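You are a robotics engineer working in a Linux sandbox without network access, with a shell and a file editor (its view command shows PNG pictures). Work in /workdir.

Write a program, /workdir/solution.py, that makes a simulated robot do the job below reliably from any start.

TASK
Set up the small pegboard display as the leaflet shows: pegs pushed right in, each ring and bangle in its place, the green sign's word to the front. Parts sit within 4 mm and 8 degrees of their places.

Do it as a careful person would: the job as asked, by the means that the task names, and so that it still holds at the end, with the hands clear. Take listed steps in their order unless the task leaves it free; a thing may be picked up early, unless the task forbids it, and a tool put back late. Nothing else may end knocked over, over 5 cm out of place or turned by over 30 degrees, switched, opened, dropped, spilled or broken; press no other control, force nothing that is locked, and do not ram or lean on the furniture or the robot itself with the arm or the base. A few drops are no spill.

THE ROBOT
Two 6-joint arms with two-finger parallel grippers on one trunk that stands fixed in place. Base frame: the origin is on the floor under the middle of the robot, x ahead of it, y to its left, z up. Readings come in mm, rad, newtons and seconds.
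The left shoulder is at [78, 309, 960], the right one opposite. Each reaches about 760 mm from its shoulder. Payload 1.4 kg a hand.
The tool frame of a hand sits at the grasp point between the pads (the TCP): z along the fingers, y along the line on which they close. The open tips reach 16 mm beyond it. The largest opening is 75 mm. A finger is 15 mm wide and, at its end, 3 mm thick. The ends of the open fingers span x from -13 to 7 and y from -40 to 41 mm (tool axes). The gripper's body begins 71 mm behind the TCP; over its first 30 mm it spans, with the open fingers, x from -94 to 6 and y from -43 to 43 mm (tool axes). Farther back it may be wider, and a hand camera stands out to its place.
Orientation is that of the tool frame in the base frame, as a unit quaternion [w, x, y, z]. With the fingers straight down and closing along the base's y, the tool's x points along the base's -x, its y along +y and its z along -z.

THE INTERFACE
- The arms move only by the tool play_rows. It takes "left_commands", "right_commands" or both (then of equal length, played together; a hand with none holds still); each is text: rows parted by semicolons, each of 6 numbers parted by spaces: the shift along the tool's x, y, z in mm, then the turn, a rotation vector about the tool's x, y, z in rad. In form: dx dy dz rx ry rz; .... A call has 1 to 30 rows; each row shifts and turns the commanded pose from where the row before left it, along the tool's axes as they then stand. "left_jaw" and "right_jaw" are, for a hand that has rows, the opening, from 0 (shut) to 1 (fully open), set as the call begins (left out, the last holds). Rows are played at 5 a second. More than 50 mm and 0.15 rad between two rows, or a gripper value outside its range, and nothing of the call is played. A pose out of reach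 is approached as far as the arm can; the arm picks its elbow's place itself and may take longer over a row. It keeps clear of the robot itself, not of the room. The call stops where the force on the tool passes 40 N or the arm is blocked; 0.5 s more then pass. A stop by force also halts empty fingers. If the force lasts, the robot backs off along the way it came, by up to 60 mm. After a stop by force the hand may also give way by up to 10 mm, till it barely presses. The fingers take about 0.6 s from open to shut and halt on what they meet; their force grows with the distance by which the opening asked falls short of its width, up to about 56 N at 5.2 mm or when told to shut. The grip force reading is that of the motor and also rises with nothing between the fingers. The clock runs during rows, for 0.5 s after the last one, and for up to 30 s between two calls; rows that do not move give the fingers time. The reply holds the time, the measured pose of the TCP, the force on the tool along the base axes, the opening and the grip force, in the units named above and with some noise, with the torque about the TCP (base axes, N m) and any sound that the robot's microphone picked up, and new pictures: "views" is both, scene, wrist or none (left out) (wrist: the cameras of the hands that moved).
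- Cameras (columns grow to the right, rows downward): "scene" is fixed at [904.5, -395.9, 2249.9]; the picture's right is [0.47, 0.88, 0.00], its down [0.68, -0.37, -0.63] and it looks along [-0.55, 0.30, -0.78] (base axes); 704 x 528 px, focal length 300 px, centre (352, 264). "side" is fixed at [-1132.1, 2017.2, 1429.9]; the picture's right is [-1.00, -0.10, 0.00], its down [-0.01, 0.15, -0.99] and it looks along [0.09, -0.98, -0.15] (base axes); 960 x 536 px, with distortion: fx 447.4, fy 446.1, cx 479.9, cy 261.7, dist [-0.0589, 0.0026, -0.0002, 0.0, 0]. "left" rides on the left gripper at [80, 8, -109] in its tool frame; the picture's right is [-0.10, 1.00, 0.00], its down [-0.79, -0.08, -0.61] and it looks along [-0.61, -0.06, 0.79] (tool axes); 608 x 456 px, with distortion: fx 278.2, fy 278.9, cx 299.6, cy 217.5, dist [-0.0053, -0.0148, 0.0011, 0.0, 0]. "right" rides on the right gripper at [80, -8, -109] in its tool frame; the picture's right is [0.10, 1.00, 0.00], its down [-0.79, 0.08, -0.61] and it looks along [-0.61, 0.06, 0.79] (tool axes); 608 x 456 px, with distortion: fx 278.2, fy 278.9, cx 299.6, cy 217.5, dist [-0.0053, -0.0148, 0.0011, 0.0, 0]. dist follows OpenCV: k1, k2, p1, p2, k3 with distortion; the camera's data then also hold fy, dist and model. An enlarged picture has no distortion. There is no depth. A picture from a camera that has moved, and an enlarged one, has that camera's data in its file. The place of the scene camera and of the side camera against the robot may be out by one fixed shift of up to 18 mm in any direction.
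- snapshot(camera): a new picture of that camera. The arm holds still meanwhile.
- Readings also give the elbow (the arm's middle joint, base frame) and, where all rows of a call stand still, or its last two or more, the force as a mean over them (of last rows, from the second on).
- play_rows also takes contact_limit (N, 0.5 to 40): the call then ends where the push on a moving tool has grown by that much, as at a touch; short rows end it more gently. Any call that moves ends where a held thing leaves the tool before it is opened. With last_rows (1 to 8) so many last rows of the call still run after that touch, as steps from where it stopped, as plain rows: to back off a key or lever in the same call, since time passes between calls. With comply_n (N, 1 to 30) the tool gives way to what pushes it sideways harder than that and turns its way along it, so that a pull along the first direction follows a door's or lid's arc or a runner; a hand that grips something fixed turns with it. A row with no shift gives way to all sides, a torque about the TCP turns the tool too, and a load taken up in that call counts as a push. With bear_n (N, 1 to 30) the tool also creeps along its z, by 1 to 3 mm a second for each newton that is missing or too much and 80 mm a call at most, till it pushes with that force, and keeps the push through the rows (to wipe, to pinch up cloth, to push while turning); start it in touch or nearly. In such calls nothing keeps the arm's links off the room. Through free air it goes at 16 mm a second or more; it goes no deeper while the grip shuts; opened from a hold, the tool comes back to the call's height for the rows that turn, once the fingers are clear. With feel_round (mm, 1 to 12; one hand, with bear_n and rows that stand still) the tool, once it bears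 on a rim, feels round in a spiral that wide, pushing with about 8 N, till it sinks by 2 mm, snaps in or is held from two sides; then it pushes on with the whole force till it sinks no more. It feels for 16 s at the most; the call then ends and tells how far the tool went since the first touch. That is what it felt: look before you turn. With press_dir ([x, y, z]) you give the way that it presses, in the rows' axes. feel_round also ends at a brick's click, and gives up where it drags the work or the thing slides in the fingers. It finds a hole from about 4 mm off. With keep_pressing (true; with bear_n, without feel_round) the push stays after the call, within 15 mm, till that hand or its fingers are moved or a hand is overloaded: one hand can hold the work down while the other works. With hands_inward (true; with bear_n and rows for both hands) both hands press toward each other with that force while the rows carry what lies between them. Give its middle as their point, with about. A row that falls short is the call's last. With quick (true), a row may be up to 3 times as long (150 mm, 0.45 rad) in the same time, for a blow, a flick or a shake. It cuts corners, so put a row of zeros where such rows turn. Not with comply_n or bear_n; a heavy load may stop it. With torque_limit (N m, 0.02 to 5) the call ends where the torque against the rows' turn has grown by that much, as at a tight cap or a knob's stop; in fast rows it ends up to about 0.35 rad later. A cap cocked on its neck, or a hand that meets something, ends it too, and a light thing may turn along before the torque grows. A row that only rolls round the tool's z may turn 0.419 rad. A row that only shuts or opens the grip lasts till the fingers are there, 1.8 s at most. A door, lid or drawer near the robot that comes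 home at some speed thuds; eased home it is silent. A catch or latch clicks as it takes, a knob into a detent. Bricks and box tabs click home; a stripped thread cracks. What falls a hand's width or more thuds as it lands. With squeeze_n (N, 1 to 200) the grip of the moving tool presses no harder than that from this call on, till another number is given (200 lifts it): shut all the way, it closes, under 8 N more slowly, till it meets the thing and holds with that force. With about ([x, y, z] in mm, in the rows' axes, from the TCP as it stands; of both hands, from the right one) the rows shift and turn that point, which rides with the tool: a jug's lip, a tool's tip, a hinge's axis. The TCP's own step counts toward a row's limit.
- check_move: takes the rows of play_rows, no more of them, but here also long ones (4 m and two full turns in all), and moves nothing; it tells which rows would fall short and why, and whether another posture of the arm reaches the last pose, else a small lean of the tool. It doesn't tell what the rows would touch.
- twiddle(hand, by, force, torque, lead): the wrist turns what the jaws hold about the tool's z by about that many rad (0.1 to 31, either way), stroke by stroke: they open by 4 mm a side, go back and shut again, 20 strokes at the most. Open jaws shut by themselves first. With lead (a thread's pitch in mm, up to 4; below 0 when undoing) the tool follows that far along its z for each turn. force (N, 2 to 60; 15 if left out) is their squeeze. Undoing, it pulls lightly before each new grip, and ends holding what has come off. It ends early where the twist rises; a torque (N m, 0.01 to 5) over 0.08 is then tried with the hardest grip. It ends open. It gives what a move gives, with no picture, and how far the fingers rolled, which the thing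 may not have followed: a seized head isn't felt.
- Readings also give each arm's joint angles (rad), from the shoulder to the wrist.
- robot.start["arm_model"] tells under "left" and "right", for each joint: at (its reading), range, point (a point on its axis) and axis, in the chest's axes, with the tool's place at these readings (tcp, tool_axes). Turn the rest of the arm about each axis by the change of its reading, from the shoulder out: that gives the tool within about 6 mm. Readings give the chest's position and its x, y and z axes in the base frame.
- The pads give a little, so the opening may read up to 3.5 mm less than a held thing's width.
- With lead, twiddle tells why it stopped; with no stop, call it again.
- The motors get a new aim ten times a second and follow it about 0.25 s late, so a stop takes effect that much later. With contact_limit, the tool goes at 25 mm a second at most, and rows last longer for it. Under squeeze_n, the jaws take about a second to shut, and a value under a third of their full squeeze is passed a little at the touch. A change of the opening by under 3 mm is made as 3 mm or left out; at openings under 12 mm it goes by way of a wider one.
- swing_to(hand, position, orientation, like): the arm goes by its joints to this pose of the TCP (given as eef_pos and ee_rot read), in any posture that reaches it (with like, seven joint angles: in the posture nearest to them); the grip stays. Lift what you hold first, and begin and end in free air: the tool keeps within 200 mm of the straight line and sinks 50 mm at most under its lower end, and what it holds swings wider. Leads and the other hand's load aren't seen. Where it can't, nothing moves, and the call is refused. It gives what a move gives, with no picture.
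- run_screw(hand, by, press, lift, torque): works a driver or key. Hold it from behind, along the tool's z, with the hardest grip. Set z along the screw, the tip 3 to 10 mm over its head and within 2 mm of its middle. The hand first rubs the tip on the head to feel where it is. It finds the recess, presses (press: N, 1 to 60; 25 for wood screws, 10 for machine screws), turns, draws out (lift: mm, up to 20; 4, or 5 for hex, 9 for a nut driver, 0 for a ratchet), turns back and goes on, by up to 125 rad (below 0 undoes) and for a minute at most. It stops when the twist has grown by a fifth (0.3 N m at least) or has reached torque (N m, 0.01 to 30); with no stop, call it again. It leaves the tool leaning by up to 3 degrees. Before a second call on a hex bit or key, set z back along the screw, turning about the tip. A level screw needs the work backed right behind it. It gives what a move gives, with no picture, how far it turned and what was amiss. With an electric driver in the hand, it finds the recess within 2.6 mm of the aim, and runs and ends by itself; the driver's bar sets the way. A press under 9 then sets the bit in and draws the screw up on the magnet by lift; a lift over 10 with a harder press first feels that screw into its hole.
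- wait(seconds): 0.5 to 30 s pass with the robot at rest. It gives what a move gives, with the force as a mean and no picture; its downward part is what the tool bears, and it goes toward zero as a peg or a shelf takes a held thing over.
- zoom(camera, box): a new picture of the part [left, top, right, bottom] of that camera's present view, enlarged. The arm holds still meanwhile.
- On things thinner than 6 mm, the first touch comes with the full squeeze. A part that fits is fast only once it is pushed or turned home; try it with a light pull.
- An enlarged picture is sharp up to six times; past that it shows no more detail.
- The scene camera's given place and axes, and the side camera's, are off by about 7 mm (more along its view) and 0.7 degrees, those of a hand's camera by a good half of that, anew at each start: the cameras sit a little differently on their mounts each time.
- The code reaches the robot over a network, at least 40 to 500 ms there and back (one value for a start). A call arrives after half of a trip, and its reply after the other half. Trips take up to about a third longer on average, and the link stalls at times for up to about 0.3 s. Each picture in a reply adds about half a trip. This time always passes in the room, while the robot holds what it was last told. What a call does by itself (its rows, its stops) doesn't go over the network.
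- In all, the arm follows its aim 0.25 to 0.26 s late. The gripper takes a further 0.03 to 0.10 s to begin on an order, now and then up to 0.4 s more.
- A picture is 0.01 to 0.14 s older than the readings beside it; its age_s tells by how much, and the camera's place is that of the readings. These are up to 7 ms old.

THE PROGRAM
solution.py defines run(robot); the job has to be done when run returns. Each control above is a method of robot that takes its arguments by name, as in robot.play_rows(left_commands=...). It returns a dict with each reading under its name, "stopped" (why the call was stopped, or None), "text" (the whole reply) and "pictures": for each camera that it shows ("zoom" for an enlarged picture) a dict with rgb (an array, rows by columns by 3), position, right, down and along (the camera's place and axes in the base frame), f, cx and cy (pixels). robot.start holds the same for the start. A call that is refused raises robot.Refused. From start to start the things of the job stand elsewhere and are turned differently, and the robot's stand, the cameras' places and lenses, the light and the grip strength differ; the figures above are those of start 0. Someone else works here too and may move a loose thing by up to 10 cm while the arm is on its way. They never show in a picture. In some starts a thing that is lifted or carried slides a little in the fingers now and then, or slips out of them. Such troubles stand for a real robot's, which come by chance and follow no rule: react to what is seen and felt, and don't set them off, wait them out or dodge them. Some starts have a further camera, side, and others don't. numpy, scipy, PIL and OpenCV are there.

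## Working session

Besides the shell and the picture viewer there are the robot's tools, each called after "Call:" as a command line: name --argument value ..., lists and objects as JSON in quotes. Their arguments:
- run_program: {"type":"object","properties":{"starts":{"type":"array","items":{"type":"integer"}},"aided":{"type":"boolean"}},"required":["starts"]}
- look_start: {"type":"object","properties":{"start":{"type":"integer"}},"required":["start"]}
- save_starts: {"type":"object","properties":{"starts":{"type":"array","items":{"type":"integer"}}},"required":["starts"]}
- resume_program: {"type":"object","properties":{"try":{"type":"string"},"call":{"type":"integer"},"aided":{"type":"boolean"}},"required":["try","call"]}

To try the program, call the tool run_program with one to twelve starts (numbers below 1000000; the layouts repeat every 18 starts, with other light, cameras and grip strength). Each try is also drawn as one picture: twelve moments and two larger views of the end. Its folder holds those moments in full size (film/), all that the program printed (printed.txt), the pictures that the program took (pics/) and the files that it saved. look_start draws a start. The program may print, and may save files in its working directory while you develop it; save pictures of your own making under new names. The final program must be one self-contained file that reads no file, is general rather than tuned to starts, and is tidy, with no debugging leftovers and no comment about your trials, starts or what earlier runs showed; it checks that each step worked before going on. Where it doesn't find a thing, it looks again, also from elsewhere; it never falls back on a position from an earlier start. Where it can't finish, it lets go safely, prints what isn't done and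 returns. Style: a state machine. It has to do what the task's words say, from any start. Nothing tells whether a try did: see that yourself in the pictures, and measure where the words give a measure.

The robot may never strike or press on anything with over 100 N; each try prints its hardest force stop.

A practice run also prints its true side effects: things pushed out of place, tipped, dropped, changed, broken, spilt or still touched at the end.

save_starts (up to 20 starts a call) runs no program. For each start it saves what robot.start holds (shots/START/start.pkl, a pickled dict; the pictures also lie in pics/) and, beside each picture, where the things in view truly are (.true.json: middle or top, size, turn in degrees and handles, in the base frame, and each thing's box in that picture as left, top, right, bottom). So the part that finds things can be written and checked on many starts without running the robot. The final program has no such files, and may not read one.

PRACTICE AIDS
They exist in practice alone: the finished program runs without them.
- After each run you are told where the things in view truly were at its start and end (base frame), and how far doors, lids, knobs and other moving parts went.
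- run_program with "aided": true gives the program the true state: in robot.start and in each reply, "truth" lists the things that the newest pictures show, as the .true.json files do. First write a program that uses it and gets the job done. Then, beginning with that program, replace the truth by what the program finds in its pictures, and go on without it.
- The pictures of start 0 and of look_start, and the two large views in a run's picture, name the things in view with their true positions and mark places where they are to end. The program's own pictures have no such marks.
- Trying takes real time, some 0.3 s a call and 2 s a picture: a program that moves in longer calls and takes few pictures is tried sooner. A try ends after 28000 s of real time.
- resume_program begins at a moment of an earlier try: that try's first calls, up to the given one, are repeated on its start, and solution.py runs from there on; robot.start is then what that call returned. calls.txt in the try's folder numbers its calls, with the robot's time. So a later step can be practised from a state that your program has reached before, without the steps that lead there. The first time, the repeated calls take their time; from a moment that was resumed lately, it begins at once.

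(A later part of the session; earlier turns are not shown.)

```bash
cd /workdir; cat dev/job.py
```

```text
from act import *
from collections import Counter
from contextlib import suppress
from enum import Enum, auto
from itertools import product
#BEGIN


# ---------------------------------------------------------------- the job

SURVEY = {
    "right": [[-0.34, -0.23, 2.52, 0.54, 0.75, 1.67], [0.59, 0.58, 1.29, 0.74, 1.14, 1.46],
              [1.01, 0.34, 1.33, 1.12, 1.49, 0.37], [0.29, 0.54, 1.17, 1.2, 1.81, -0.19],
              [0.88, 0.69, 0.84, 1.11, 1.96, -1.36], [0.56, 0.32, 1.38, 1.26, 2.06, -1.69],
              [1.35, -0.16, 2.02, 1.26, 2.31, -1.6], [1.34, -0.8, 2.34, 0.92, 2.13, -1.59],
              [1.1, 0.21, 2.22, 0.79, 2.3, -1.15], [1.24, 0.33, 2.3, -0.3, 2.42, -1.72],
              [0.72, 0.09, 2.54, -0.3, 2.03, -1.58], [0.4, -0.3, 2.2, 0.6, 1.57, 0.0]],
    "left": [[0.39, -0.24, 2.05, 0.85, 2.32, -1.57], [0.22, 0.09, 1.68, 1.29, 2.26, -1.71],
             [-0.62, 0.72, 0.9, 0.99, 1.86, -1.77], [-0.85, 0.55, 1.0, 1.27, 1.69, 0.12],
             [-0.16, 0.28, 1.16, 1.33, 1.53, 0.3], [-1.4, 0.34, 1.31, 1.33, 1.03, 1.41],
             [-0.87, 0.57, 1.12, 0.8, 1.27, 1.72], [-1.3, 0.21, 1.67, 1.27, 0.93, 1.53],
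             [-1.12, 0.48, 2.11, -0.05, 0.72, 1.59], [-1.4, 0.1, 2.35, -0.2, 1.0, 1.3],
             [-1.32, -0.5, 2.25, 1.13, 0.77, 1.6], [-0.7, -0.5, 2.0, 0.9, 1.57, 0.0]]}
# Until the bench has been seen, the arms keep out of where low things, the board and the leaflet may stand.
UNSEEN = [Box(shift(665, 0, 750), (535, 1000, 50)), Box(shift(515, 325, 845), (315, 175, 145)),
          Box(shift(885, 0, 840), (315, 1000, 140))]
PATIENCE = 8
# For things that are lowered into place: the heights (mm) at which they are centred, and the push (N) that seats them.
DESCENTS = {"shelf": ((6, 1.5, -1), 0), "ring": ((20, 13, 6.5, 1.5), 2), "cone": ((7, 2.5, -0.5), 1), "bangle": ((3, 0), 0)}
# By how many millimetres and degrees a thing may be off at the first go.
LIMITS = {"peg": (2.0, 6.5), "ring": (2.8, 4.0), "cone": (2.8, 4.5), "bangle": (2.6, 6.5)}


def parked(arm):
    return np.array([0.6 * arm.sign, -0.6, 1.9, 1.2, np.pi / 2, 0])


class Goal:
    """Where a thing is to go: its final pose on another thing, or a pose at which it rests on the bench."""

    def __init__(self, thing, host, local):
        self.thing, self.host, self.local, self.final = thing, host, local, host is not None
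        self.placed, self.done, self.picks, self.misses, self.allowance = False, False, 0, 0, np.zeros(3)

    @property
    def place(self):
        return self.local if self.host is None else self.host.pose @ self.local

    def station(self, board):
        return destination(self.thing, self.place, board) if self.final else lying(self.thing, self.place)

    def aim(self, tool):
        """The shift off its place with which the thing is let go, in the axes of what it goes on.

        The pegs droop, which brings the shelf forward, and a bangle tends toward the side of the camera."""
        if not self.final:
            return np.zeros(3)
        R = self.host.pose[:3, :3]
        if self.thing.family == "bangle":
            return R @ ((self.allowance - 1.6 * R.T @ tool[:3, 0]) * [0, 1, 0])
        return R @ [1.0 * (self.thing.kind == "shelf"), 0, 0]

    def misfit(self):
        """Distance (mm) and angle (degrees) of the thing from its place."""
        off = inv(self.place) @ self.thing.pose
        if isinstance(self.thing.shape, Turned):
            angle = np.degrees(np.arccos(min(abs(off[2, 2]) if self.thing.shape.bore else off[2, 2], 1)))
        else:
            angle = min(np.degrees(np.linalg.norm(log((off @ like)[:3, :3]))) for like in self.thing.likes())
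        return np.linalg.norm(off[:3, 3]), angle

    def sits(self, leniency):
        """Whether the thing is in its place; with a leniency of 1 the limits are nearly those of the task."""
        limits = np.array(LIMITS.get(self.thing.family, (2.8, 6.5)))
        return bool(np.all(self.misfit() < limits + min(leniency, 1) * ((3.8, 7.8) - limits)))


def leaflet(bench):
    """The steps of the leaflet in their order."""
    board = bench.board
    return ([Goal(board, bench.foot, SEAT)]
            + [Goal(peg, board, peg_place(hole)) for peg, hole in zip(bench.all("peg"), PEG_HOLES)]
            + [Goal(bench.shelf, board, SHELF_PLACE)]
            + [Goal(cone, bench.shelf, recess) for cone, recess in zip(bench.all("cone"), RECESSES)]
            + [Goal(ring, cone, RING_PLACE) for ring, cone in zip(bench.all("ring"), bench.all("cone"))]
            + [Goal(bangle, board, bangle_place(bangle.kind)) for bangle in bench.all("bangle")]
            + [Goal(bench.sign, board, SIGN_PLACE)])


class State(Enum):
    SURVEY = auto()
    PREPARE = auto()
    SLIDE = auto()
    CHOOSE = auto()
    PICK = auto()
    CARRY = auto()
    HAND_OVER = auto()
    PLACE = auto()
    PRESS = auto()
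    CHECK = auto()
    RECOVER = auto()
    SEARCH = auto()
    INSPECT = auto()
    FINISH = auto()


class Job:
    """The state machine. Each state is the method of its name and returns the next state."""

    def __init__(self, robot):
        self.arms = left, right = [Arm(robot, "left"), Arm(robot, "right")]
        left.other, right.other = right, left
        self.bench, self.steps = None, []
        self.step = self.goal = self.like = self.meeting = self.viewer = self.trouble = self.missing = None
        self.corners, self.course, self.aside, self.prepared, self.inspected, self.slides = None, [], None, False, False, 0
        self.exits, self.troubles, self.visits = {left: [], right: []}, Counter(), Counter()

    def run(self, state=State.SURVEY):
        while state is not None:
            state = self.enter(state)

    def enter(self, state):
        self.visits[self.step] += 1
        if self.visits[self.step] > 15 * PATIENCE:
            state = State.FINISH
        try:
            return getattr(self, state.name.lower())()
        except Trouble as trouble:
            print("%s: %s" % (state.name.lower(), trouble))
            self.trouble = trouble
            return None if state is State.FINISH else State.RECOVER

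    # ------------------------------------------------------------ helpers of the states

    def withdraw(self, arm):
        """Backs out of a tight place by the way that was noted on coming in."""
        exits, self.exits[arm] = self.exits[arm], []
        for T, then in zip(exits, exits[1:] + exits[-1:]):
            move(arm, T)
            if len(arm.load) and np.linalg.norm((then - T)[:2, 3]) > 10:
                arm.settle(T, (0, 0, 10), 1.5, 10.0, tries=5)

    def park(self, arm):
        self.withdraw(arm)
        if np.abs(arm.q - parked(arm)).max() > 0.15:
            arm.go(parked(arm), self.bench.solids())

    def travel(self, arm, goal):
        """Takes an arm, with what it holds, by a free way to a pose or posture."""
        held = next((t for t in self.bench.things if t.holder is arm), None)
        self.withdraw(arm)
        if not any(t.holder is arm.other for t in self.bench.things):
            self.park(arm.other)
        if held is self.bench.board:
            arm.go(goal, self.bench.solids(), 20.0, upright=held.local[:3, 2])
        else:
            arm.go(goal, self.bench.solids(), 35.0)

    def stand_by(self, arm):
        """Takes the board that an arm holds out of the way."""
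        q = upright_postures(arm, self.bench.board.held_by(), [340 * arm.sign])
        if len(q):
            self.travel(arm, q[np.argmax(np.minimum(100 * arm.room(q), arm.clearance(q, self.bench.solids())))])

    def planned_board(self):
        """The pose that the board has or will have in the foot."""
        if self.bench.board.carrier is self.bench.foot:
            return self.bench.board.pose
        return (standing(self.corners[-1]) if self.corners else self.bench.foot.pose) @ SEAT

    def step_of(self, thing):
        return next(step for step in self.steps if step.thing is thing)

    def transfer(self, ease=0.0):
        """The planner for the thing in turn; if that is only being moved aside, it plans ahead for its real turn."""
        bench, thing, B = self.bench, self.step.thing, self.planned_board()
        if self.aside is None:
            return Transfer(bench, self.arms, thing, self.step.station(B), ease=ease)
        F = B @ inv(SEAT)
        feet = [F] if bench.board.carrier is bench.foot else [F, drifted(F)]
        T = dict(display(bench, F))[thing]
        return Transfer(bench, self.arms, thing, destination(thing, T, B), later(bench, feet, thing), ease)

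    def approach(self, arm, thing, grip, station, like):
        """Brings the open hand round a thing, looking at it on the way; tells whether it had stayed in its place."""
        self.withdraw(arm)
        arm.escape(self.bench.solids())
        arm.grip(grip.opening, rows=2)
        seen = thing is self.missing
        for hover in (1, 0):
            before, stops = thing.pose, station().backed(station().poses[like] @ grip.pose)
            if hover:
                self.travel(arm, stops[hover])
                viewer = self.watcher(arm, thing, before, -0.2) if thing is self.bench.board else arm
            else:
                move(arm, stops[hover])
            self.exits[arm] = list(stops[1:])
            shows = (track if hover else sight)(self.bench, thing, [picture(viewer, around(thing, 40 if hover else 15))])
            seen = seen or shows
            if shows is False or not (hover or seen):
                raise Lost(thing)
            if np.linalg.norm(thing.pose[:3, 3] - before[:3, 3]) > 7:
                return False
        tool = station().poses[like] @ grip.pose
        self.exits[arm] = list(station().backed(tool))
        back = unit(self.exits[arm][0][:3, 3] - tool[:3, 3])
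        if thing.kind == "foot":
            close_in(arm, moved(tool, 8 * back), 2 * back)
            move(arm, tool, 4.0, learn=0)
        else:
            close_in(arm, tool, 3 * back)
        return True

    def inspect_hand(self, thing):
        """Measures how a thing sits in the hand. The board is too near the hand's camera for that."""
        view = picture(thing.holder, around(thing, 10))
        if not holds(thing.holder, thing.grip):
            raise Lost(thing)
        if thing is not self.bench.board:
            track(self.bench, thing, [view])
        bear(self.bench, thing)

    def view_from(self, point, direction, distance, screens):
        """Brings the camera of an empty hand to see a point from about a direction; returns that arm."""
        free = [arm for arm in self.arms if not any(t.holder is arm for t in self.bench.things)]
        free.sort(key=lambda arm: np.linalg.norm(arm.base[:3, 3] - point - distance * unit(direction)))
        for hiding, arm in product((screens, []), free):
            q = vantage(arm, point, direction, distance, self.bench.solids(), hiding)
            if q is not None:
                self.travel(arm, q)
                return arm
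        raise Trouble("no camera gets the view that is needed")

    def watcher(self, arm, thing, T, slant=0.4):
        """Brings the other hand's camera to face the board or the sign at T, which an arm's own camera sees only edge-on."""
        other, tall = arm.other, thing is self.bench.board
        front = T[:3, 0] * np.sign(T[:3, 0] @ (other.base - T)[:3, 3])
        direction = front + slant * other.sign * np.cross(front, UP) + (0.5 if tall else 0.1) * UP
        q = vantage(other, apply(T, (0, 0, -60 if tall else -30)), direction, 290.0, self.bench.solids(), [])
        if q is None:
            raise Trouble("the other hand cannot see the %s" % thing.kind)
        self.withdraw(other)
        other.go(q, self.bench.solids())
        return other

    def observe(self, viewer, goal, again=False):
        """Measures a thing near its place and the thing that it goes on, both in one picture; tells whether it shows."""
        thing, host, bench = goal.thing, goal.host, self.bench
        points = np.vstack([around(thing, 8), apply(goal.place, CORNERS * (thing.shape.half + 8))])
        if host is bench.board:
            span = [9, 135, 90] if thing is bench.sign else [9, 55, 55]
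            points = np.vstack([points, apply(host.pose, CORNERS * span + goal.local[:3, 3] * [0, 1, 1])])
        if host in bench.riders(bench.shelf):
            points = np.vstack([points, around(bench.shelf, 4)])
        view = picture(viewer, points)
        if thing.holder and not holds(thing.holder, thing.grip):
            raise Lost(thing)
        for bearer in (bench.board, bench.shelf):
            if host in bench.riders(bearer)[1:]:
                sight(bench, bearer, [view])
        if host is not None and track(bench, host, [view], 2.5 if again and host.kind == "cone" else 6.0) is False:
            raise Lost(host)
        shows = track(bench, thing, [view])
        if thing.holder and shows is False:
            raise Lost(thing)
        return shows

    # ------------------------------------------------------------ the states

    def survey(self):
        left, right = self.arms
        rounds, views = self.troubles[None], []
        if not rounds:
            left.follow([left.q - [0, 0.3, 0, 0, 0, 0]])
        left.go(parked(left), UNSEEN)
        for arm in (right, left):
            for q in SURVEY[arm.name]:
                # Each further round looks from somewhat other places.
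                others = q + np.random.default_rng(rounds).normal(0, 0.12 * (rounds > 0), (40, 6))
                good = (arm.clearance(others, UNSEEN) > 15) & (arm.room(others) > 0.1) & (arm.apart(others) > 50)
                arm.go(others[good.argmax()] if good.any() else q, UNSEEN)
                views.append(picture(arm))
            arm.go(parked(arm), UNSEEN)
        calibrate(views)
        balance(views)
        things = [Thing(kind, T) for kind, T in inventory(views)]
        missing = Counter({kind: COUNTS.get(kind, 1) for kind in KINDS}) - Counter(t.kind for t in things)
        if missing:
            raise Trouble("not seen: " + ", ".join(missing))
        self.bench = Bench(things, views)
        self.steps = leaflet(self.bench)
        for arm in self.arms:
            arm.postures = easy_postures(arm)
        return State.PREPARE

    def prepare(self):
        """Gets the foot to where the arms reach all of the display, and fetches what the display would shut in."""
        bench, here = self.bench, spot_of(self.bench.foot.pose)
        self.step, self.aside = self.steps[0], None
        for lead in self.arms[::side_of(bench.foot.pose) if self.slides else 1]:
            if self.corners is None:
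                self.corners = foot_plan(bench, lead, 0.6 + 0.2 * self.slides)
        if self.corners is None:
            raise Trouble("there is no place for the foot at which the arms reach all of the display")
        while self.corners and np.all(np.abs(spot_gap(here, self.corners[0])) < np.array([5, 7, 2]) * (1 + self.slides / 10)):
            self.corners.pop(0)
< truncated lines 307-383 >
...s on from there."""
        thing, plan = self.step.thing, self.transfer(min(0.7 + self.troubles[self.step] / 4, 1.2))
        arm = thing.holder
        self.inspect_hand(thing)
        state = self.aside is None and self.prepared and self.way_on(plan)
        if not state and thing is self.bench.board:
            self.prepared, self.corners, self.troubles[self.step] = False, None, self.troubles[self.step] + 1
            self.stand_by(arm)
            return State.PREPARE if self.troubles[self.step] < PATIENCE else State.FINISH
        state = state or self.way_on(plan.by_rest(self.aside))
        if not state:
            raise Trouble("the %s cannot be set down" % thing.kind)
        return state

    def way_on(self, plan):
        """The state that takes the held thing on to the goal of a transfer, if there is one."""
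        thing = plan.thing
        costs = plan.placing(thing.holder, [thing.held_by()])[0]
        if np.isfinite(costs.min()):
            like = int(costs.argmin())
            self.goal, self.like = (self.step, like) if plan.final else (Goal(thing, None, plan.goal.poses[like]), 0)
            return State.PLACE
        cost, *self.meeting = plan.handing(thing.holder, thing.held_by())
        return State.HAND_OVER if np.isfinite(cost) else None

    def hand_over(self):
        bench, thing, (posture, grip, like) = self.bench, self.step.thing, self.meeting
        giver, taker = thing.holder, thing.holder.other
        self.travel(giver, posture)
        self.inspect_hand(thing)
        tool = thing.pose @ like @ grip.pose
        taker.grip(grip.opening, rows=2)
        self.travel(taker, tool @ shift(z=-55))
        self.exits[taker] = [tool @ shift(z=-55)]
        if thing is not bench.board and not track(bench, thing, [picture(taker, around(thing, 10))]):
            raise Lost(thing)
        tool = thing.pose @ like @ grip.pose
        close_in(taker, tool, -3 * tool[:3, 2], 1.0)
        taker.grip(0)
        if not holds(taker, grip):
            taker.grip(grip.opening)
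            raise Trouble("the other hand misses the %s" % thing.kind)
        opening, self.exits[taker] = thing.grip.opening, []
        attach(bench, thing, thing.pose @ like, taker, grip)
        unload(giver)
        taker.rest()
        giver.grip(opening)
        self.exits[giver] = [giver.pose @ shift(z=-55)]
        self.park(giver)
        return State.CARRY

    def place(self):
        bench, goal, thing = self.bench, self.goal, self.goal.thing
        arm = thing.holder

        def station():
            return goal.station(self.planned_board())

        def stops():
            return [moved(station().poses[self.like] @ inv(thing.local), d) for d in station().way]

        self.travel(arm, stops()[1])
        viewer = self.watcher(arm, thing, goal.place) if goal.final and thing.kind in ("board", "sign") else arm
        planned = thing.local
        self.observe(viewer, goal)
        if differ(planned, thing.local, 10, 10):
            raise Trouble("the %s has shifted in the hand" % thing.kind)
        self.exits[arm], first = stops()[1:], goal.place
        move(arm, stops()[0])
        for _ in range(3):
            self.observe(viewer, goal, True)
            if differ(first, goal.place, 9, 180):
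                raise Trouble("the place of the %s has moved" % thing.kind)
            if np.linalg.norm(thing.pose[:3, 3] - (stops()[0] @ thing.local)[:3, 3]) < 4.0:
                break
            arm.settle(stops()[0], thing.local[:3, 3], 1.5, 30.0)
        self.exits[arm] = stops()
        place = moved(station().poses[self.like], goal.aim(arm.pose))
        if goal.final and thing is bench.board:
            seat_board(arm, thing, place)
            self.sink_board(arm, viewer, goal)
        elif goal.final and thing is bench.sign:
            seat_sign(arm, thing, place)
            self.centre_sign(arm, viewer, goal)
        elif goal.final and thing.kind == "peg":
            seat_peg(bench, arm, thing, lambda: station().poses[self.like])
        else:
            lower(arm, thing, place, *DESCENTS[thing.family] if goal.final else ())
        if goal.final and thing is bench.shelf:
            move(arm, moved(place @ inv(thing.local), 3.5 * bench.board.pose[:3, 0] - UP), 3.0, learn=0)
        unload(arm)
        arm.rest()
        if thing.kind in LEANS and not goal.final:
            thing.put(shift(*apply(thing.pose, thing.shape.z[0] * UP)[:2], TABLE - thing.shape.z[0]))
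        else:
            thing.put(goal.place if goal.final and thing.kind != "peg" else thing.pose, goal.host)
        goal.placed, self.inspected, self.viewer = True, False, viewer
        self.exits[arm] = list(station().backed(arm.pose))
        arm.grip(thing.grip.opening)
        if goal.final and thing.kind == "peg":
            return State.PRESS
        self.withdraw(arm)
        if goal.final:
            return State.CHECK
        self.viewer = None
        if self.observe(arm, goal) is False:
            raise Lost(thing)
        return State.CHOOSE

    def press(self):
        """Pushes a peg right in, with the hand that has just had it if there is one."""
        bench, step, arm = self.bench, self.step, self.viewer
        if arm is None or not self.exits[arm]:
            cost, arm, grip, like = self.transfer().pick()
            if arm is None:
                raise Trouble("no hand gets at the peg")
            station = source(bench, step.thing)[0]
            hovers = list(station.backed(station.poses[like] @ grip.pose))
            self.travel(arm, hovers[1])
            self.exits[arm] = hovers
            self.observe(arm, step)
        press_peg(bench, arm, step.thing, step.place, min(1.5 * step.misses, 4))
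        step.thing.put(step.place, step.host)
        self.withdraw(arm)
        self.viewer, self.inspected = arm, False
        return State.CHECK

    def sink_board(self, arm, viewer, goal):
        """Sees to it that the board is so deep in the slot that it can be let go."""
        board = goal.thing
        for last in (False, False, True):
            self.observe(viewer, goal)
            height = (board.pose - goal.place)[2, 3]
            if last or not 4 < height < 24:
                break
            rock_down(arm, board, height)
        if differ(board.pose, goal.place, 13, 4):
            raise Trouble("the board has not gone into the slot")

    def centre_sign(self, arm, viewer, goal):
        """Slides the sign along the board's edge to the middle and presses it down."""
        sign = goal.thing
        for _ in range(3):
            self.observe(viewer, goal)
            off = (inv(goal.place) @ sign.pose)[:3, 3]
            if off[2] > 7:
                raise Trouble("the sign does not straddle the board")
            if abs(off[1]) < 1.0:
                break
            axes = goal.place[:3, :3].T
            arm.settle(moved(goal.place @ inv(sign.local), UP), sign.local[:3, 3], 0.7, 40.0, axes * [[0.3], [1], [0.3]], 6)
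        arm.forces = {"press": (sign.local[:3, 3], -3 * UP)}
        arm.rest()

    def check(self):
        """Measures whether a thing that has been let go sits in its place.

        A cone shows that only from the front, and a lean toward the camera only in a second look from aside."""
        step, thing, viewer, self.viewer = self.step, self.step.thing, self.viewer, None
        side = (-1) ** self.troubles[step]
        if viewer is None or thing.kind == "cone" or not self.observe(viewer, step):
            if not self.observe(self.facing(step, 0.5 * side), step):
                raise Lost(thing)
        if thing.kind == "cone" and not step.sits(step.misses / 4):
            self.observe(self.facing(step, -1.2 * side), step)
        step.done = step.sits(step.misses / 4) or step.misses >= 6
        return State.CHOOSE if step.done else self.redo(step)

    def facing(self, step, slant):
        """Brings a camera in front of the place of a step; returns its arm."""
        point = apply(step.place, -36 * UP * (step.thing.kind == "peg"))
        direction = self.planned_board()[:3, :3] @ (-1, slant, 0.6)
        return self.view_from(point, direction, 220.0, self.bench.screens(step.thing, step.host))

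    def redo(self, step):
        print("the %s is off by %.1f mm and %.0f degrees" % (step.thing.kind, *step.misfit()))
        self.step, step.done, step.misses = step, False, step.misses + 1
        step.placed = step.thing.kind == "peg" and step.misfit()[0] < 13
        step.allowance = np.clip(step.allowance - 0.6 * (inv(step.host.pose) @ step.thing.pose - step.local)[:3, 3], -3, 3)
        return State.PRESS if step.placed else State.CHOOSE

    def inspect(self):
        """Measures all mounted parts with both cameras at once; those that seem amiss are checked again."""
        bench, board, seen = self.bench, self.bench.board, {}
        self.step = None
        for arm in self.arms:
            self.park(arm)
        for arm in self.arms:
            direction = board.pose[:3, :3] @ (-1, 0.55 * arm.sign, 0.4)
            q = vantage(arm, apply(board.pose, (-30, 0, 15)), direction, 290.0, bench.solids(), TRUNK)
            if q is not None:
                arm.go(q, bench.solids())
                if not track(bench, board, [picture(arm, around(board, 10))]):
                    raise Lost(board)
                seen[arm] = board.pose
        for step in [s for s in self.steps[1:] if s.done and seen]:
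            for thing in [step.host] * (step.thing.kind == "ring") + [step.thing]:
                if step.thing.kind != "cone":
                    views = [picture(arm, around(thing, 14)).corrected(board.pose @ inv(B)) for arm, B in seen.items()]
                    shows = track(bench, thing, views)
            if shows is False or not step.sits(0.6):
                step.done, step.misses = False, max(step.misses, 3)
        self.inspected = True
        return State.CHOOSE

    def recover(self):
        """Backs out, and goes on from where things now are."""
        self.troubles[self.step] += 1
        if self.troubles[self.step] > PATIENCE:
            return State.FINISH
        if self.bench is None:
            return State.SURVEY
        for thing in [t for t in self.bench.things if t.holder]:
            arm = thing.holder
            arm.forces.pop("press", None)
            arm.rest(2)
            if not holds(arm, thing.grip):
                self.let_go(thing)
                step, self.trouble = self.step_of(thing), Lost(thing)
                if step.misfit()[0] < 20:
                    thing.put(step.place, step.host)
                    step.placed = True
        for arm in self.arms:
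            self.withdraw(arm)
        self.viewer = None
        if isinstance(self.trouble, Lost) and not self.trouble.thing.holder:
            self.missing = self.trouble.thing
            return State.SEARCH
        return self.resume()

    def resume(self):
        return State.CARRY if self.step and self.step.thing.holder else State.CHOOSE

    def search(self):
        """Looks for a missing thing: at its place if it was mounted, round about, and then all over the bench."""
        bench = self.bench
        thing = bench.board if self.missing is bench.board.carrier else self.missing
        if thing.carrier is not None and self.still_mounted(thing):
            return self.resume()
        here = np.r_[thing.pose[:2, 3], TABLE + KINDS[thing.kind][2][0][1]]
        rise, distance = (0.4, 330.0) if thing is bench.board else (1.0, 260.0)
        near = tuple(here[[0, 0, 1, 1]] + np.array([-1, 1, -1, 1]) * (130 + thing.shape.half.max()))
        close = [(here, direction) for direction in ((-0.3, 0, rise), (-0.6, -0.7, rise), (-0.6, 0.7, rise))]
        wide = [(np.array([x, y, TABLE]), (-0.3, -y / 600, 1)) for y in (-330, -110, 110, 330) for x in (300, 600)]
        views = []
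        for area, lookouts in ((near, close), (BENCH, wide)):
            for point, direction in lookouts:
                with suppress(Trouble):
                    views.append(picture(self.view_from(point, direction, distance, bench.screens(thing))))
            if views and relocate(bench, thing, views, area):
                break
        else:
            raise Lost(thing)
        for step in self.steps:
            if step.thing is thing and thing.carrier is None:
                step.placed = step.done = False
        if thing is bench.foot and bench.board.carrier is not thing:
            self.prepared, self.corners = False, None
        self.missing = next((t for t in bench.riders(thing)[1:] if thing.carrier is None and not track(bench, t, views)), None)
        if self.missing is None:
            self.missing = thing
            return self.resume()
        return State.SEARCH

    def still_mounted(self, thing):
        """Looks from the front whether a thing is at its place after all."""
        bench = self.bench
        bearers = [t for t in (bench.board, bench.shelf, *bench.all("cone")) if thing in bench.riders(t)[1:]]
        for side in (0.1, -0.6, 0.6):
            with suppress(Trouble):
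                direction = self.planned_board()[:3, :3] @ (-1, side, 0.5)
                arm = self.view_from(thing.pose[:3, 3], direction, 290.0, bench.screens(thing, *bearers))
                shows = [track(bench, t, [picture(arm, around(t, 25))]) for t in bearers + [thing]]
                if shows[-1]:
                    return True
        return False

    def finish(self):
        """Sets down whatever is still held, takes the hands away and tells what is left undone."""
        for thing in [t for t in (self.bench.things if self.bench else []) if t.holder]:
            self.let_go(thing)
        for arm in self.arms if self.bench else []:
            with suppress(Trouble):
                self.park(arm)
        for step in self.steps:
            if not (step.done and step.sits(1)):
                print("not done: the %s is not in its place" % step.thing.kind)

    def let_go(self, thing):
        """Opens the hand that has had a thing; unless it is empty, that is done at a free place on the bench."""
        arm = thing.holder
        if arm.gap > 3:
            with suppress(Trouble):
                self.put_down(thing)
        thing.put(thing.pose)
        unload(arm)
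        arm.grip(thing.grip.opening)

    def put_down(self, thing):
        bench, arm = self.bench, thing.holder
        places = [bench.racked] if thing is bench.board else free_spots(thing, bench.solids(), bench.foot.pose)
        rests = Station([T @ thing.likes() for T in places], [42 * UP])
        costs = rate(arm, [thing.held_by()], rests, bench.solids(), 1.2)[0]
        if np.isfinite(costs.min(initial=np.inf)):
            self.travel(arm, moved(rests.poses[costs.argmin()] @ inv(thing.local), 42 * UP))
            lower(arm, thing, rests.poses[costs.argmin()])
            self.exits[arm] = list(rests.backed(arm.pose))


def run(robot):
    Job(robot).run()
```

Call:
run_program --starts '[129,130,131,132,133,134]' --aided true

```text
start 129: the program ran to its end; ended at 2473 s after 1449 calls; force stops 0; side effects: none; picture: runs/071_start129/film.png
truly, at the start (base frame, mm): display foot middle [584.0, 123.0, 757.0], turned -89.0 degrees; small pegboard middle [555.0, 429.0, 865.0], turned -2.0 degrees; display peg middle [433.0, 197.0, 759.0], turned -104.0 degrees; display peg middle [424.0, 160.0, 759.0], turned -104.0 degrees; display peg middle [416.0, 125.0, 759.0], turned -104.0 degrees; display peg middle [407.0, 90.0, 759.0], turned -104.0 degrees; display peg middle [398.0, 55.0, 759.0], turned -104.0 degrees; display peg middle [390.0, 20.0, 759.0], turned -104.0 degrees; ring shelf middle [393.0, 280.0, 748.0], turned -2.0 degrees; ring cone middle [690.0, 24.0, 764.0], turned -39.0 degrees; wide band ring middle [607.0, -119.0, 744.0], turned -94.0 degrees; ring cone middle [650.0, -70.0, 764.0], turned 97.0 degrees; wide band ring middle [562.0, -120.0, 744.0], turned -121.0 degrees; resin bangle middle [480.0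, -200.0, 748.0], turned -92.0 degrees; resin bangle middle [370.0, -80.0, 748.0], turned -91.0 degrees; resin bangle middle [363.0, -186.0, 748.0], turned -91.0 degrees
truly, at the end (base frame, mm): display foot middle [603.0, 157.0, 757.0], turned -59.0 degrees; small pegboard middle [609.0, 159.0, 864.0], turned -59.0 degrees; display peg middle [536.0, 220.0, 809.0], turned 122.0 degrees; display peg middle [583.0, 143.0, 809.0], turned -60.0 degrees; display peg middle [628.0, 65.0, 855.0], turned -56.0 degrees; display peg middle [535.0, 221.0, 945.0], turned -60.0 degrees; display peg middle [582.0, 142.0, 945.0], turned 110.0 degrees; display peg middle [627.0, 66.0, 945.0], turned -62.0 degrees; ring shelf middle [555.0, 179.0, 817.0], turned -59.0 degrees; ring cone middle [534.0, 208.0, 845.0], turned -37.0 degrees; wide band ring middle [533.0, 208.0, 855.0], turned 92.0 degrees; ring cone middle [573.0, 146.0, 846.0], turned -51.0 degrees; wide band ring middle [572.0, 145.0, 856.0], turned 75.0 degrees; resin bangle middle [480.0, -200.0, 748.0], turned -92.0 degrees; resin bangle middle [370.0, -80.0, 748.0], turned -91.0 degrees; resin bangle middle [363.0, -186.0, 748.0], turned -91.0 degrees
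place: the ring does not come down to its place
place: the place of the ring has moved
place: the ring does not come down to its place
the ring is off by 3.0 mm and 3 degrees
check: the cone is not where it was
the cone is off by 14.9 mm and 7 degrees
pick: the ring is not where it was
pick: the ring is not where it was

start 130: the program ran to its end; ended at 2488 s after 1659 calls; force stops 0; side effects: none; picture: runs/071_start130/film.png
truly, at the start (base frame, mm): display foot middle [600.0, -35.0, 757.0], turned -83.0 degrees; small pegboard middle [452.0, 271.0, 865.0], turned -11.0 degrees; display peg middle [377.0, 47.0, 759.0], turned -88.0 degrees; display peg middle [378.0, 8.0, 759.0], turned -88.0 degrees; display peg middle [380.0, -28.0, 759.0], turned -88.0 degrees; display peg middle [381.0, -64.0, 759.0], turned -88.0 degrees; display peg middle [382.0, -100.0, 759.0], turned -88.0 degrees; display peg middle [383.0, -135.0, 759.0], turned -88.0 degrees; ring shelf middle [418.0, 152.0, 748.0], turned 6.0 degrees; ring cone middle [481.0, -88.0, 764.0], turned -9.0 degrees; ring cone middle [695.0, -366.0, 764.0], turned -174.0 degrees; wide band ring middle [593.0, -298.0, 744.0], turned -61.0 degrees; resin bangle middle [472.0, -347.0, 748.0], turned -92.0 degrees; resin bangle middle [354.0, -234.0, 748.0], turned 103.0 degrees; resin bangle middle [360.0, -340.0, 748.0], turned -90.0 degrees; resin bangle middle [461.0, -240.0, 748.0], turned -97.0 degrees
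truly, at the end (base frame, mm): display foot middle [550.0, -27.0, 757.0], turned -65.0 degrees; small pegboard middle [555.0, -24.0, 864.0], turned -65.0 degrees; display peg middle [488.0, 45.0, 809.0], turned 113.0 degrees; display peg middle [527.0, -36.0, 809.0], turned 113.0 degrees; display peg middle [565.0, -118.0, 855.0], turned 99.0 degrees; display peg middle [488.0, 44.0, 945.0], turned 100.0 degrees; display peg middle [526.0, -37.0, 945.0], turned -52.0 degrees; display peg middle [565.0, -118.0, 945.0], turned -65.0 degrees; ring shelf middle [503.0, 3.0, 817.0], turned -65.0 degrees; ring cone middle [487.0, 35.0, 846.0], turned -3.0 degrees; ring cone middle [515.0, -30.0, 845.0], turned 93.0 degrees; resin bangle middle [560.0, -119.0, 830.0], turned 130.0 degrees; resin bangle middle [484.0, 43.0, 920.0], turned 112.0 degrees; resin bangle middle [522.0, -37.0, 920.0], turned 95.0 degrees; resin bangle middle [561.0, -118.0, 920.0], turned -63.0 degrees; header sign middle [554.0, -24.0, 990.0], turned -65.0 degrees
place: the cone does not come down to its place
place: the ring does not come down to its place
place: the ring does not come down to its place
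the purple is off by 3.0 mm and 9 degrees

start 131: the program ran to its end; ended at 1507 s after 781 calls; force stops 0; side effects: none; picture: runs/071_start131/film.png
truly, at the start (base frame, mm): display foot middle [564.0, 16.0, 757.0], turned -95.0 degrees; small pegboard middle [491.0, 305.0, 865.0], turned -10.0 degrees; display peg middle [381.0, 112.0, 759.0], turned -101.0 degrees; display peg middle [374.0, 74.0, 759.0], turned -101.0 degrees; display peg middle [368.0, 39.0, 759.0], turned -101.0 degrees; display peg middle [361.0, 3.0, 759.0], turned -101.0 degrees; display peg middle [355.0, -32.0, 759.0], turned -101.0 degrees; display peg middle [348.0, -67.0, 759.0], turned -101.0 degrees; ring shelf middle [397.0, 194.0, 748.0], turned 1.0 degrees; ring cone middle [624.0, -293.0, 764.0], turned -127.0 degrees; wide band ring middle [609.0, -221.0, 744.0], turned -103.0 degrees; ring cone middle [679.0, -139.0, 764.0], turned 17.0 degrees; wide band ring middle [528.0, -191.0, 744.0], turned -154.0 degrees; resin bangle middle [479.0, -297.0, 748.0], turned -85.0 degrees; resin bangle middle [335.0, -177.0, 748.0], turned -89.0 degrees; resin bangle middle [378.0, -296.0, 748.0], turned -94.0 degrees
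truly, at the end (base frame, mm): display foot middle [538.0, 21.0, 757.0], turned -73.0 degrees; small pegboard middle [544.0, 22.0, 864.0], turned -73.0 degrees; display peg middle [490.0, 100.0, 809.0], turned -78.0 degrees; display peg middle [515.0, 14.0, 809.0], turned -58.0 degrees; display peg middle [540.0, -72.0, 855.0], turned -71.0 degrees; display peg middle [488.0, 99.0, 945.0], turned 108.0 degrees; display peg middle [514.0, 14.0, 945.0], turned 105.0 degrees; display peg middle [539.0, -72.0, 945.0], turned 104.0 degrees; ring shelf middle [498.0, 56.0, 818.0], turned 107.0 degrees; ring cone middle [624.0, -293.0, 764.0], turned -127.0 degrees; wide band ring middle [609.0, -221.0, 744.0], turned -103.0 degrees; ring cone middle [371.0, 184.0, 764.0], turned 77.0 degrees; wide band ring middle [528.0, -191.0, 744.0], turned -154.0 degrees; resin bangle middle [479.0, -297.0, 748.0], turned -85.0 degrees; resin bangle middle [335.0, -177.0, 748.0], turned -89.0 degrees; resin bangle middle [378.0, -296.0, 748.0], turned -94.0 degrees
pick: the cone is not where it was
pick: the cone is not where it was
pick: the cone is not where it was
pick: the cone is not where it was
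pick: the cone is not where it was

start 132: the program ran to its end; ended at 2037 s after 1262 calls; force stops 0; side effects: none; picture: runs/071_start132/film.png
truly, at the start (base frame, mm): display foot middle [491.0, 54.0, 757.0], turned -81.0 degrees; small pegboard middle [424.0, 368.0, 865.0], turned 3.0 degrees; display peg middle [219.0, 183.0, 759.0], turned -83.0 degrees; display peg middle [224.0, 145.0, 759.0], turned -83.0 degrees; display peg middle [228.0, 109.0, 759.0], turned -83.0 degrees; display peg middle [232.0, 74.0, 759.0], turned -83.0 degrees; display peg middle [236.0, 38.0, 759.0], turned -83.0 degrees; display peg middle [240.0, 2.0, 759.0], turned -83.0 degrees; ring shelf middle [233.0, 263.0, 748.0], turned 5.0 degrees; ring cone middle [466.0, -158.0, 764.0], turned -76.0 degrees; wide band ring middle [359.0, -157.0, 744.0], turned -113.0 degrees; ring cone middle [543.0, -197.0, 764.0], turned -69.0 degrees; wide band ring middle [427.0, -241.0, 744.0], turned 135.0 degrees; resin bangle middle [333.0, -235.0, 748.0], turned -84.0 degrees; resin bangle middle [209.0, -103.0, 748.0], turned -79.0 degrees; resin bangle middle [197.0, -209.0, 748.0], turned -94.0 degrees
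truly, at the end (base frame, mm): display foot middle [473.0, 87.0, 757.0], turned -71.0 degrees; small pegboard middle [480.0, 89.0, 864.0], turned -71.0 degrees; display peg middle [421.0, 164.0, 809.0], turned -73.0 degrees; display peg middle [480.0, -7.0, 855.0], turned -84.0 degrees; display peg middle [420.0, 163.0, 944.0], turned 114.0 degrees; display peg middle [449.0, 79.0, 945.0], turned 110.0 degrees; display peg middle [478.0, -6.0, 945.0], turned 108.0 degrees; ring shelf middle [432.0, 119.0, 817.0], turned 109.0 degrees; ring cone middle [418.0, 154.0, 846.0], turned 172.0 degrees; wide band ring middle [417.0, 153.0, 856.0], turned -64.0 degrees; ring cone middle [442.0, 84.0, 846.0], turned -37.0 degrees; wide band ring middle [441.0, 84.0, 856.0], turned -177.0 degrees; resin bangle middle [476.0, -9.0, 830.0], turned -68.0 degrees; resin bangle middle [416.0, 162.0, 920.0], turned 124.0 degrees; resin bangle middle [447.0, 76.0, 920.0], turned -55.0 degrees; resin bangle middle [474.0, -8.0, 920.0], turned -55.0 degrees
place: the board has not gone into the slot
recover: the left arm was held up

start 133: the program ran to its end; ended at 3233 s after 1561 calls; force stops 0; side effects: none; picture: runs/071_start133/film.png
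truly, at the start (base frame, mm): display foot middle [430.0, -25.0, 757.0], turned -90.0 degrees; small pegboard middle [458.0, 286.0, 865.0], turned 4.0 degrees; display peg middle [246.0, 86.0, 759.0], turned -93.0 degrees; display peg middle [244.0, 48.0, 759.0], turned -93.0 degrees; display peg middle [242.0, 12.0, 759.0], turned -93.0 degrees; display peg middle [240.0, -24.0, 759.0], turned -93.0 degrees; display peg middle [238.0, -60.0, 759.0], turned -93.0 degrees; display peg middle [236.0, -96.0, 759.0], turned -93.0 degrees; ring shelf middle [282.0, 156.0, 748.0], turned 180.0 degrees; ring cone middle [555.0, -271.0, 764.0], turned -88.0 degrees; wide band ring middle [396.0, -254.0, 744.0], turned -59.0 degrees; ring cone middle [527.0, 10.0, 764.0], turned 108.0 degrees; wide band ring middle [428.0, -355.0, 744.0], turned -54.0 degrees; resin bangle middle [309.0, -327.0, 748.0], turned -89.0 degrees; resin bangle middle [193.0, -197.0, 748.0], turned -100.0 degrees; resin bangle middle [183.0, -313.0, 748.0], turned -89.0 degrees
truly, at the end (base frame, mm): display foot middle [499.0, -49.0, 757.0], turned -69.0 degrees; small pegboard middle [505.0, -46.0, 864.0], turned -69.0 degrees; display peg middle [441.0, 26.0, 809.0], turned 128.0 degrees; display peg middle [475.0, -57.0, 809.0], turned 114.0 degrees; display peg middle [508.0, -140.0, 855.0], turned 109.0 degrees; display peg middle [443.0, 26.0, 945.0], turned 112.0 degrees; display peg middle [475.0, -57.0, 945.0], turned 110.0 degrees; display peg middle [507.0, -141.0, 945.0], turned 109.0 degrees; ring shelf middle [453.0, -17.0, 817.0], turned 112.0 degrees; ring cone middle [224.0, 247.0, 764.0], turned -166.0 degrees; ring cone middle [257.0, 156.0, 764.0], turned 66.0 degrees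; wide band ring middle [253.0, 286.0, 744.0], turned -116.0 degrees; resin bangle middle [309.0, -327.0, 748.0], turned -89.0 degrees; resin bangle middle [193.0, -197.0, 748.0], turned -100.0 degrees; resin bangle middle [183.0, -313.0, 748.0], turned -89.0 degrees; resin bangle middle [308.0, -210.0, 748.0], turned 12.0 degrees
pick: the shelf is not where it was
the ring is off by 0.7 mm and 5 degrees
the ring is off by 3.2 mm and 1 degrees
the ring is off by 6.3 mm and 5 degrees
the peg is off by 3.7 mm and 4 degrees
press: no hand gets at the peg
the shelf is off by 4.0 mm and 4 degrees
pick: the cone is not where it was
pick: no hand can take the shelf
pick: no hand can take the shelf
pick: no hand can take the shelf
pick: no hand can take the shelf

start 134: the program ran to its end; ended at 3072 s after 1584 calls; force stops 0; side effects: none; picture: runs/071_start134/film.png
truly, at the start (base frame, mm): display foot middle [494.0, 85.0, 757.0], turned -93.0 degrees; small pegboard middle [355.0, 363.0, 866.0], turned -5.0 degrees; display peg middle [305.0, 160.0, 759.0], turned -72.0 degrees; display peg middle [317.0, 124.0, 759.0], turned -72.0 degrees; display peg middle [329.0, 90.0, 759.0], turned -72.0 degrees; display peg middle [340.0, 55.0, 759.0], turned -72.0 degrees; display peg middle [351.0, 21.0, 759.0], turned -72.0 degrees; display peg middle [363.0, -13.0, 759.0], turned -72.0 degrees; ring shelf middle [312.0, 242.0, 748.0], turned -12.0 degrees; ring cone middle [610.0, 55.0, 764.0], turned -52.0 degrees; wide band ring middle [570.0, -138.0, 744.0], turned -96.0 degrees; ring cone middle [594.0, -12.0, 764.0], turned -1.0 degrees; wide band ring middle [482.0, -111.0, 744.0], turned 74.0 degrees; resin bangle middle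 [360.0, -230.0, 748.0], turned -83.0 degrees; resin bangle middle [264.0, -113.0, 748.0], turned -82.0 degrees; resin bangle middle [243.0, -214.0, 748.0], turned -97.0 degrees
truly, at the end (base frame, mm): display foot middle [517.0, 96.0, 757.0], turned -61.0 degrees; small pegboard middle [523.0, 100.0, 864.0], turned -61.0 degrees; display peg middle [453.0, 163.0, 810.0], turned -65.0 degrees; display peg middle [496.0, 84.0, 809.0], turned -56.0 degrees; display peg middle [539.0, 6.0, 855.0], turned 116.0 degrees; display peg middle [452.0, 163.0, 945.0], turned -62.0 degrees; display peg middle [495.0, 85.0, 945.0], turned -65.0 degrees; display peg middle [538.0, 6.0, 945.0], turned -61.0 degrees; ring shelf middle [470.0, 122.0, 818.0], turned -62.0 degrees; ring cone middle [452.0, 151.0, 846.0], turned 41.0 degrees; wide band ring middle [483.0, 90.0, 856.0], turned 151.0 degrees; ring cone middle [483.0, 90.0, 846.0], turned 107.0 degrees; wide band ring middle [452.0, 150.0, 856.0], turned -68.0 degrees; resin bangle middle [535.0, 2.0, 830.0], turned -59.0 degrees; resin bangle middle [448.0, 159.0, 920.0], turned -61.0 degrees; resin bangle middle [490.0, 83.0, 920.0], turned -63.0 degrees
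pick: the cone is not where it was
place: a peg does not find its hole
the ring is off by 1.0 mm and 4 degrees
pick: the ring is not where it was
```

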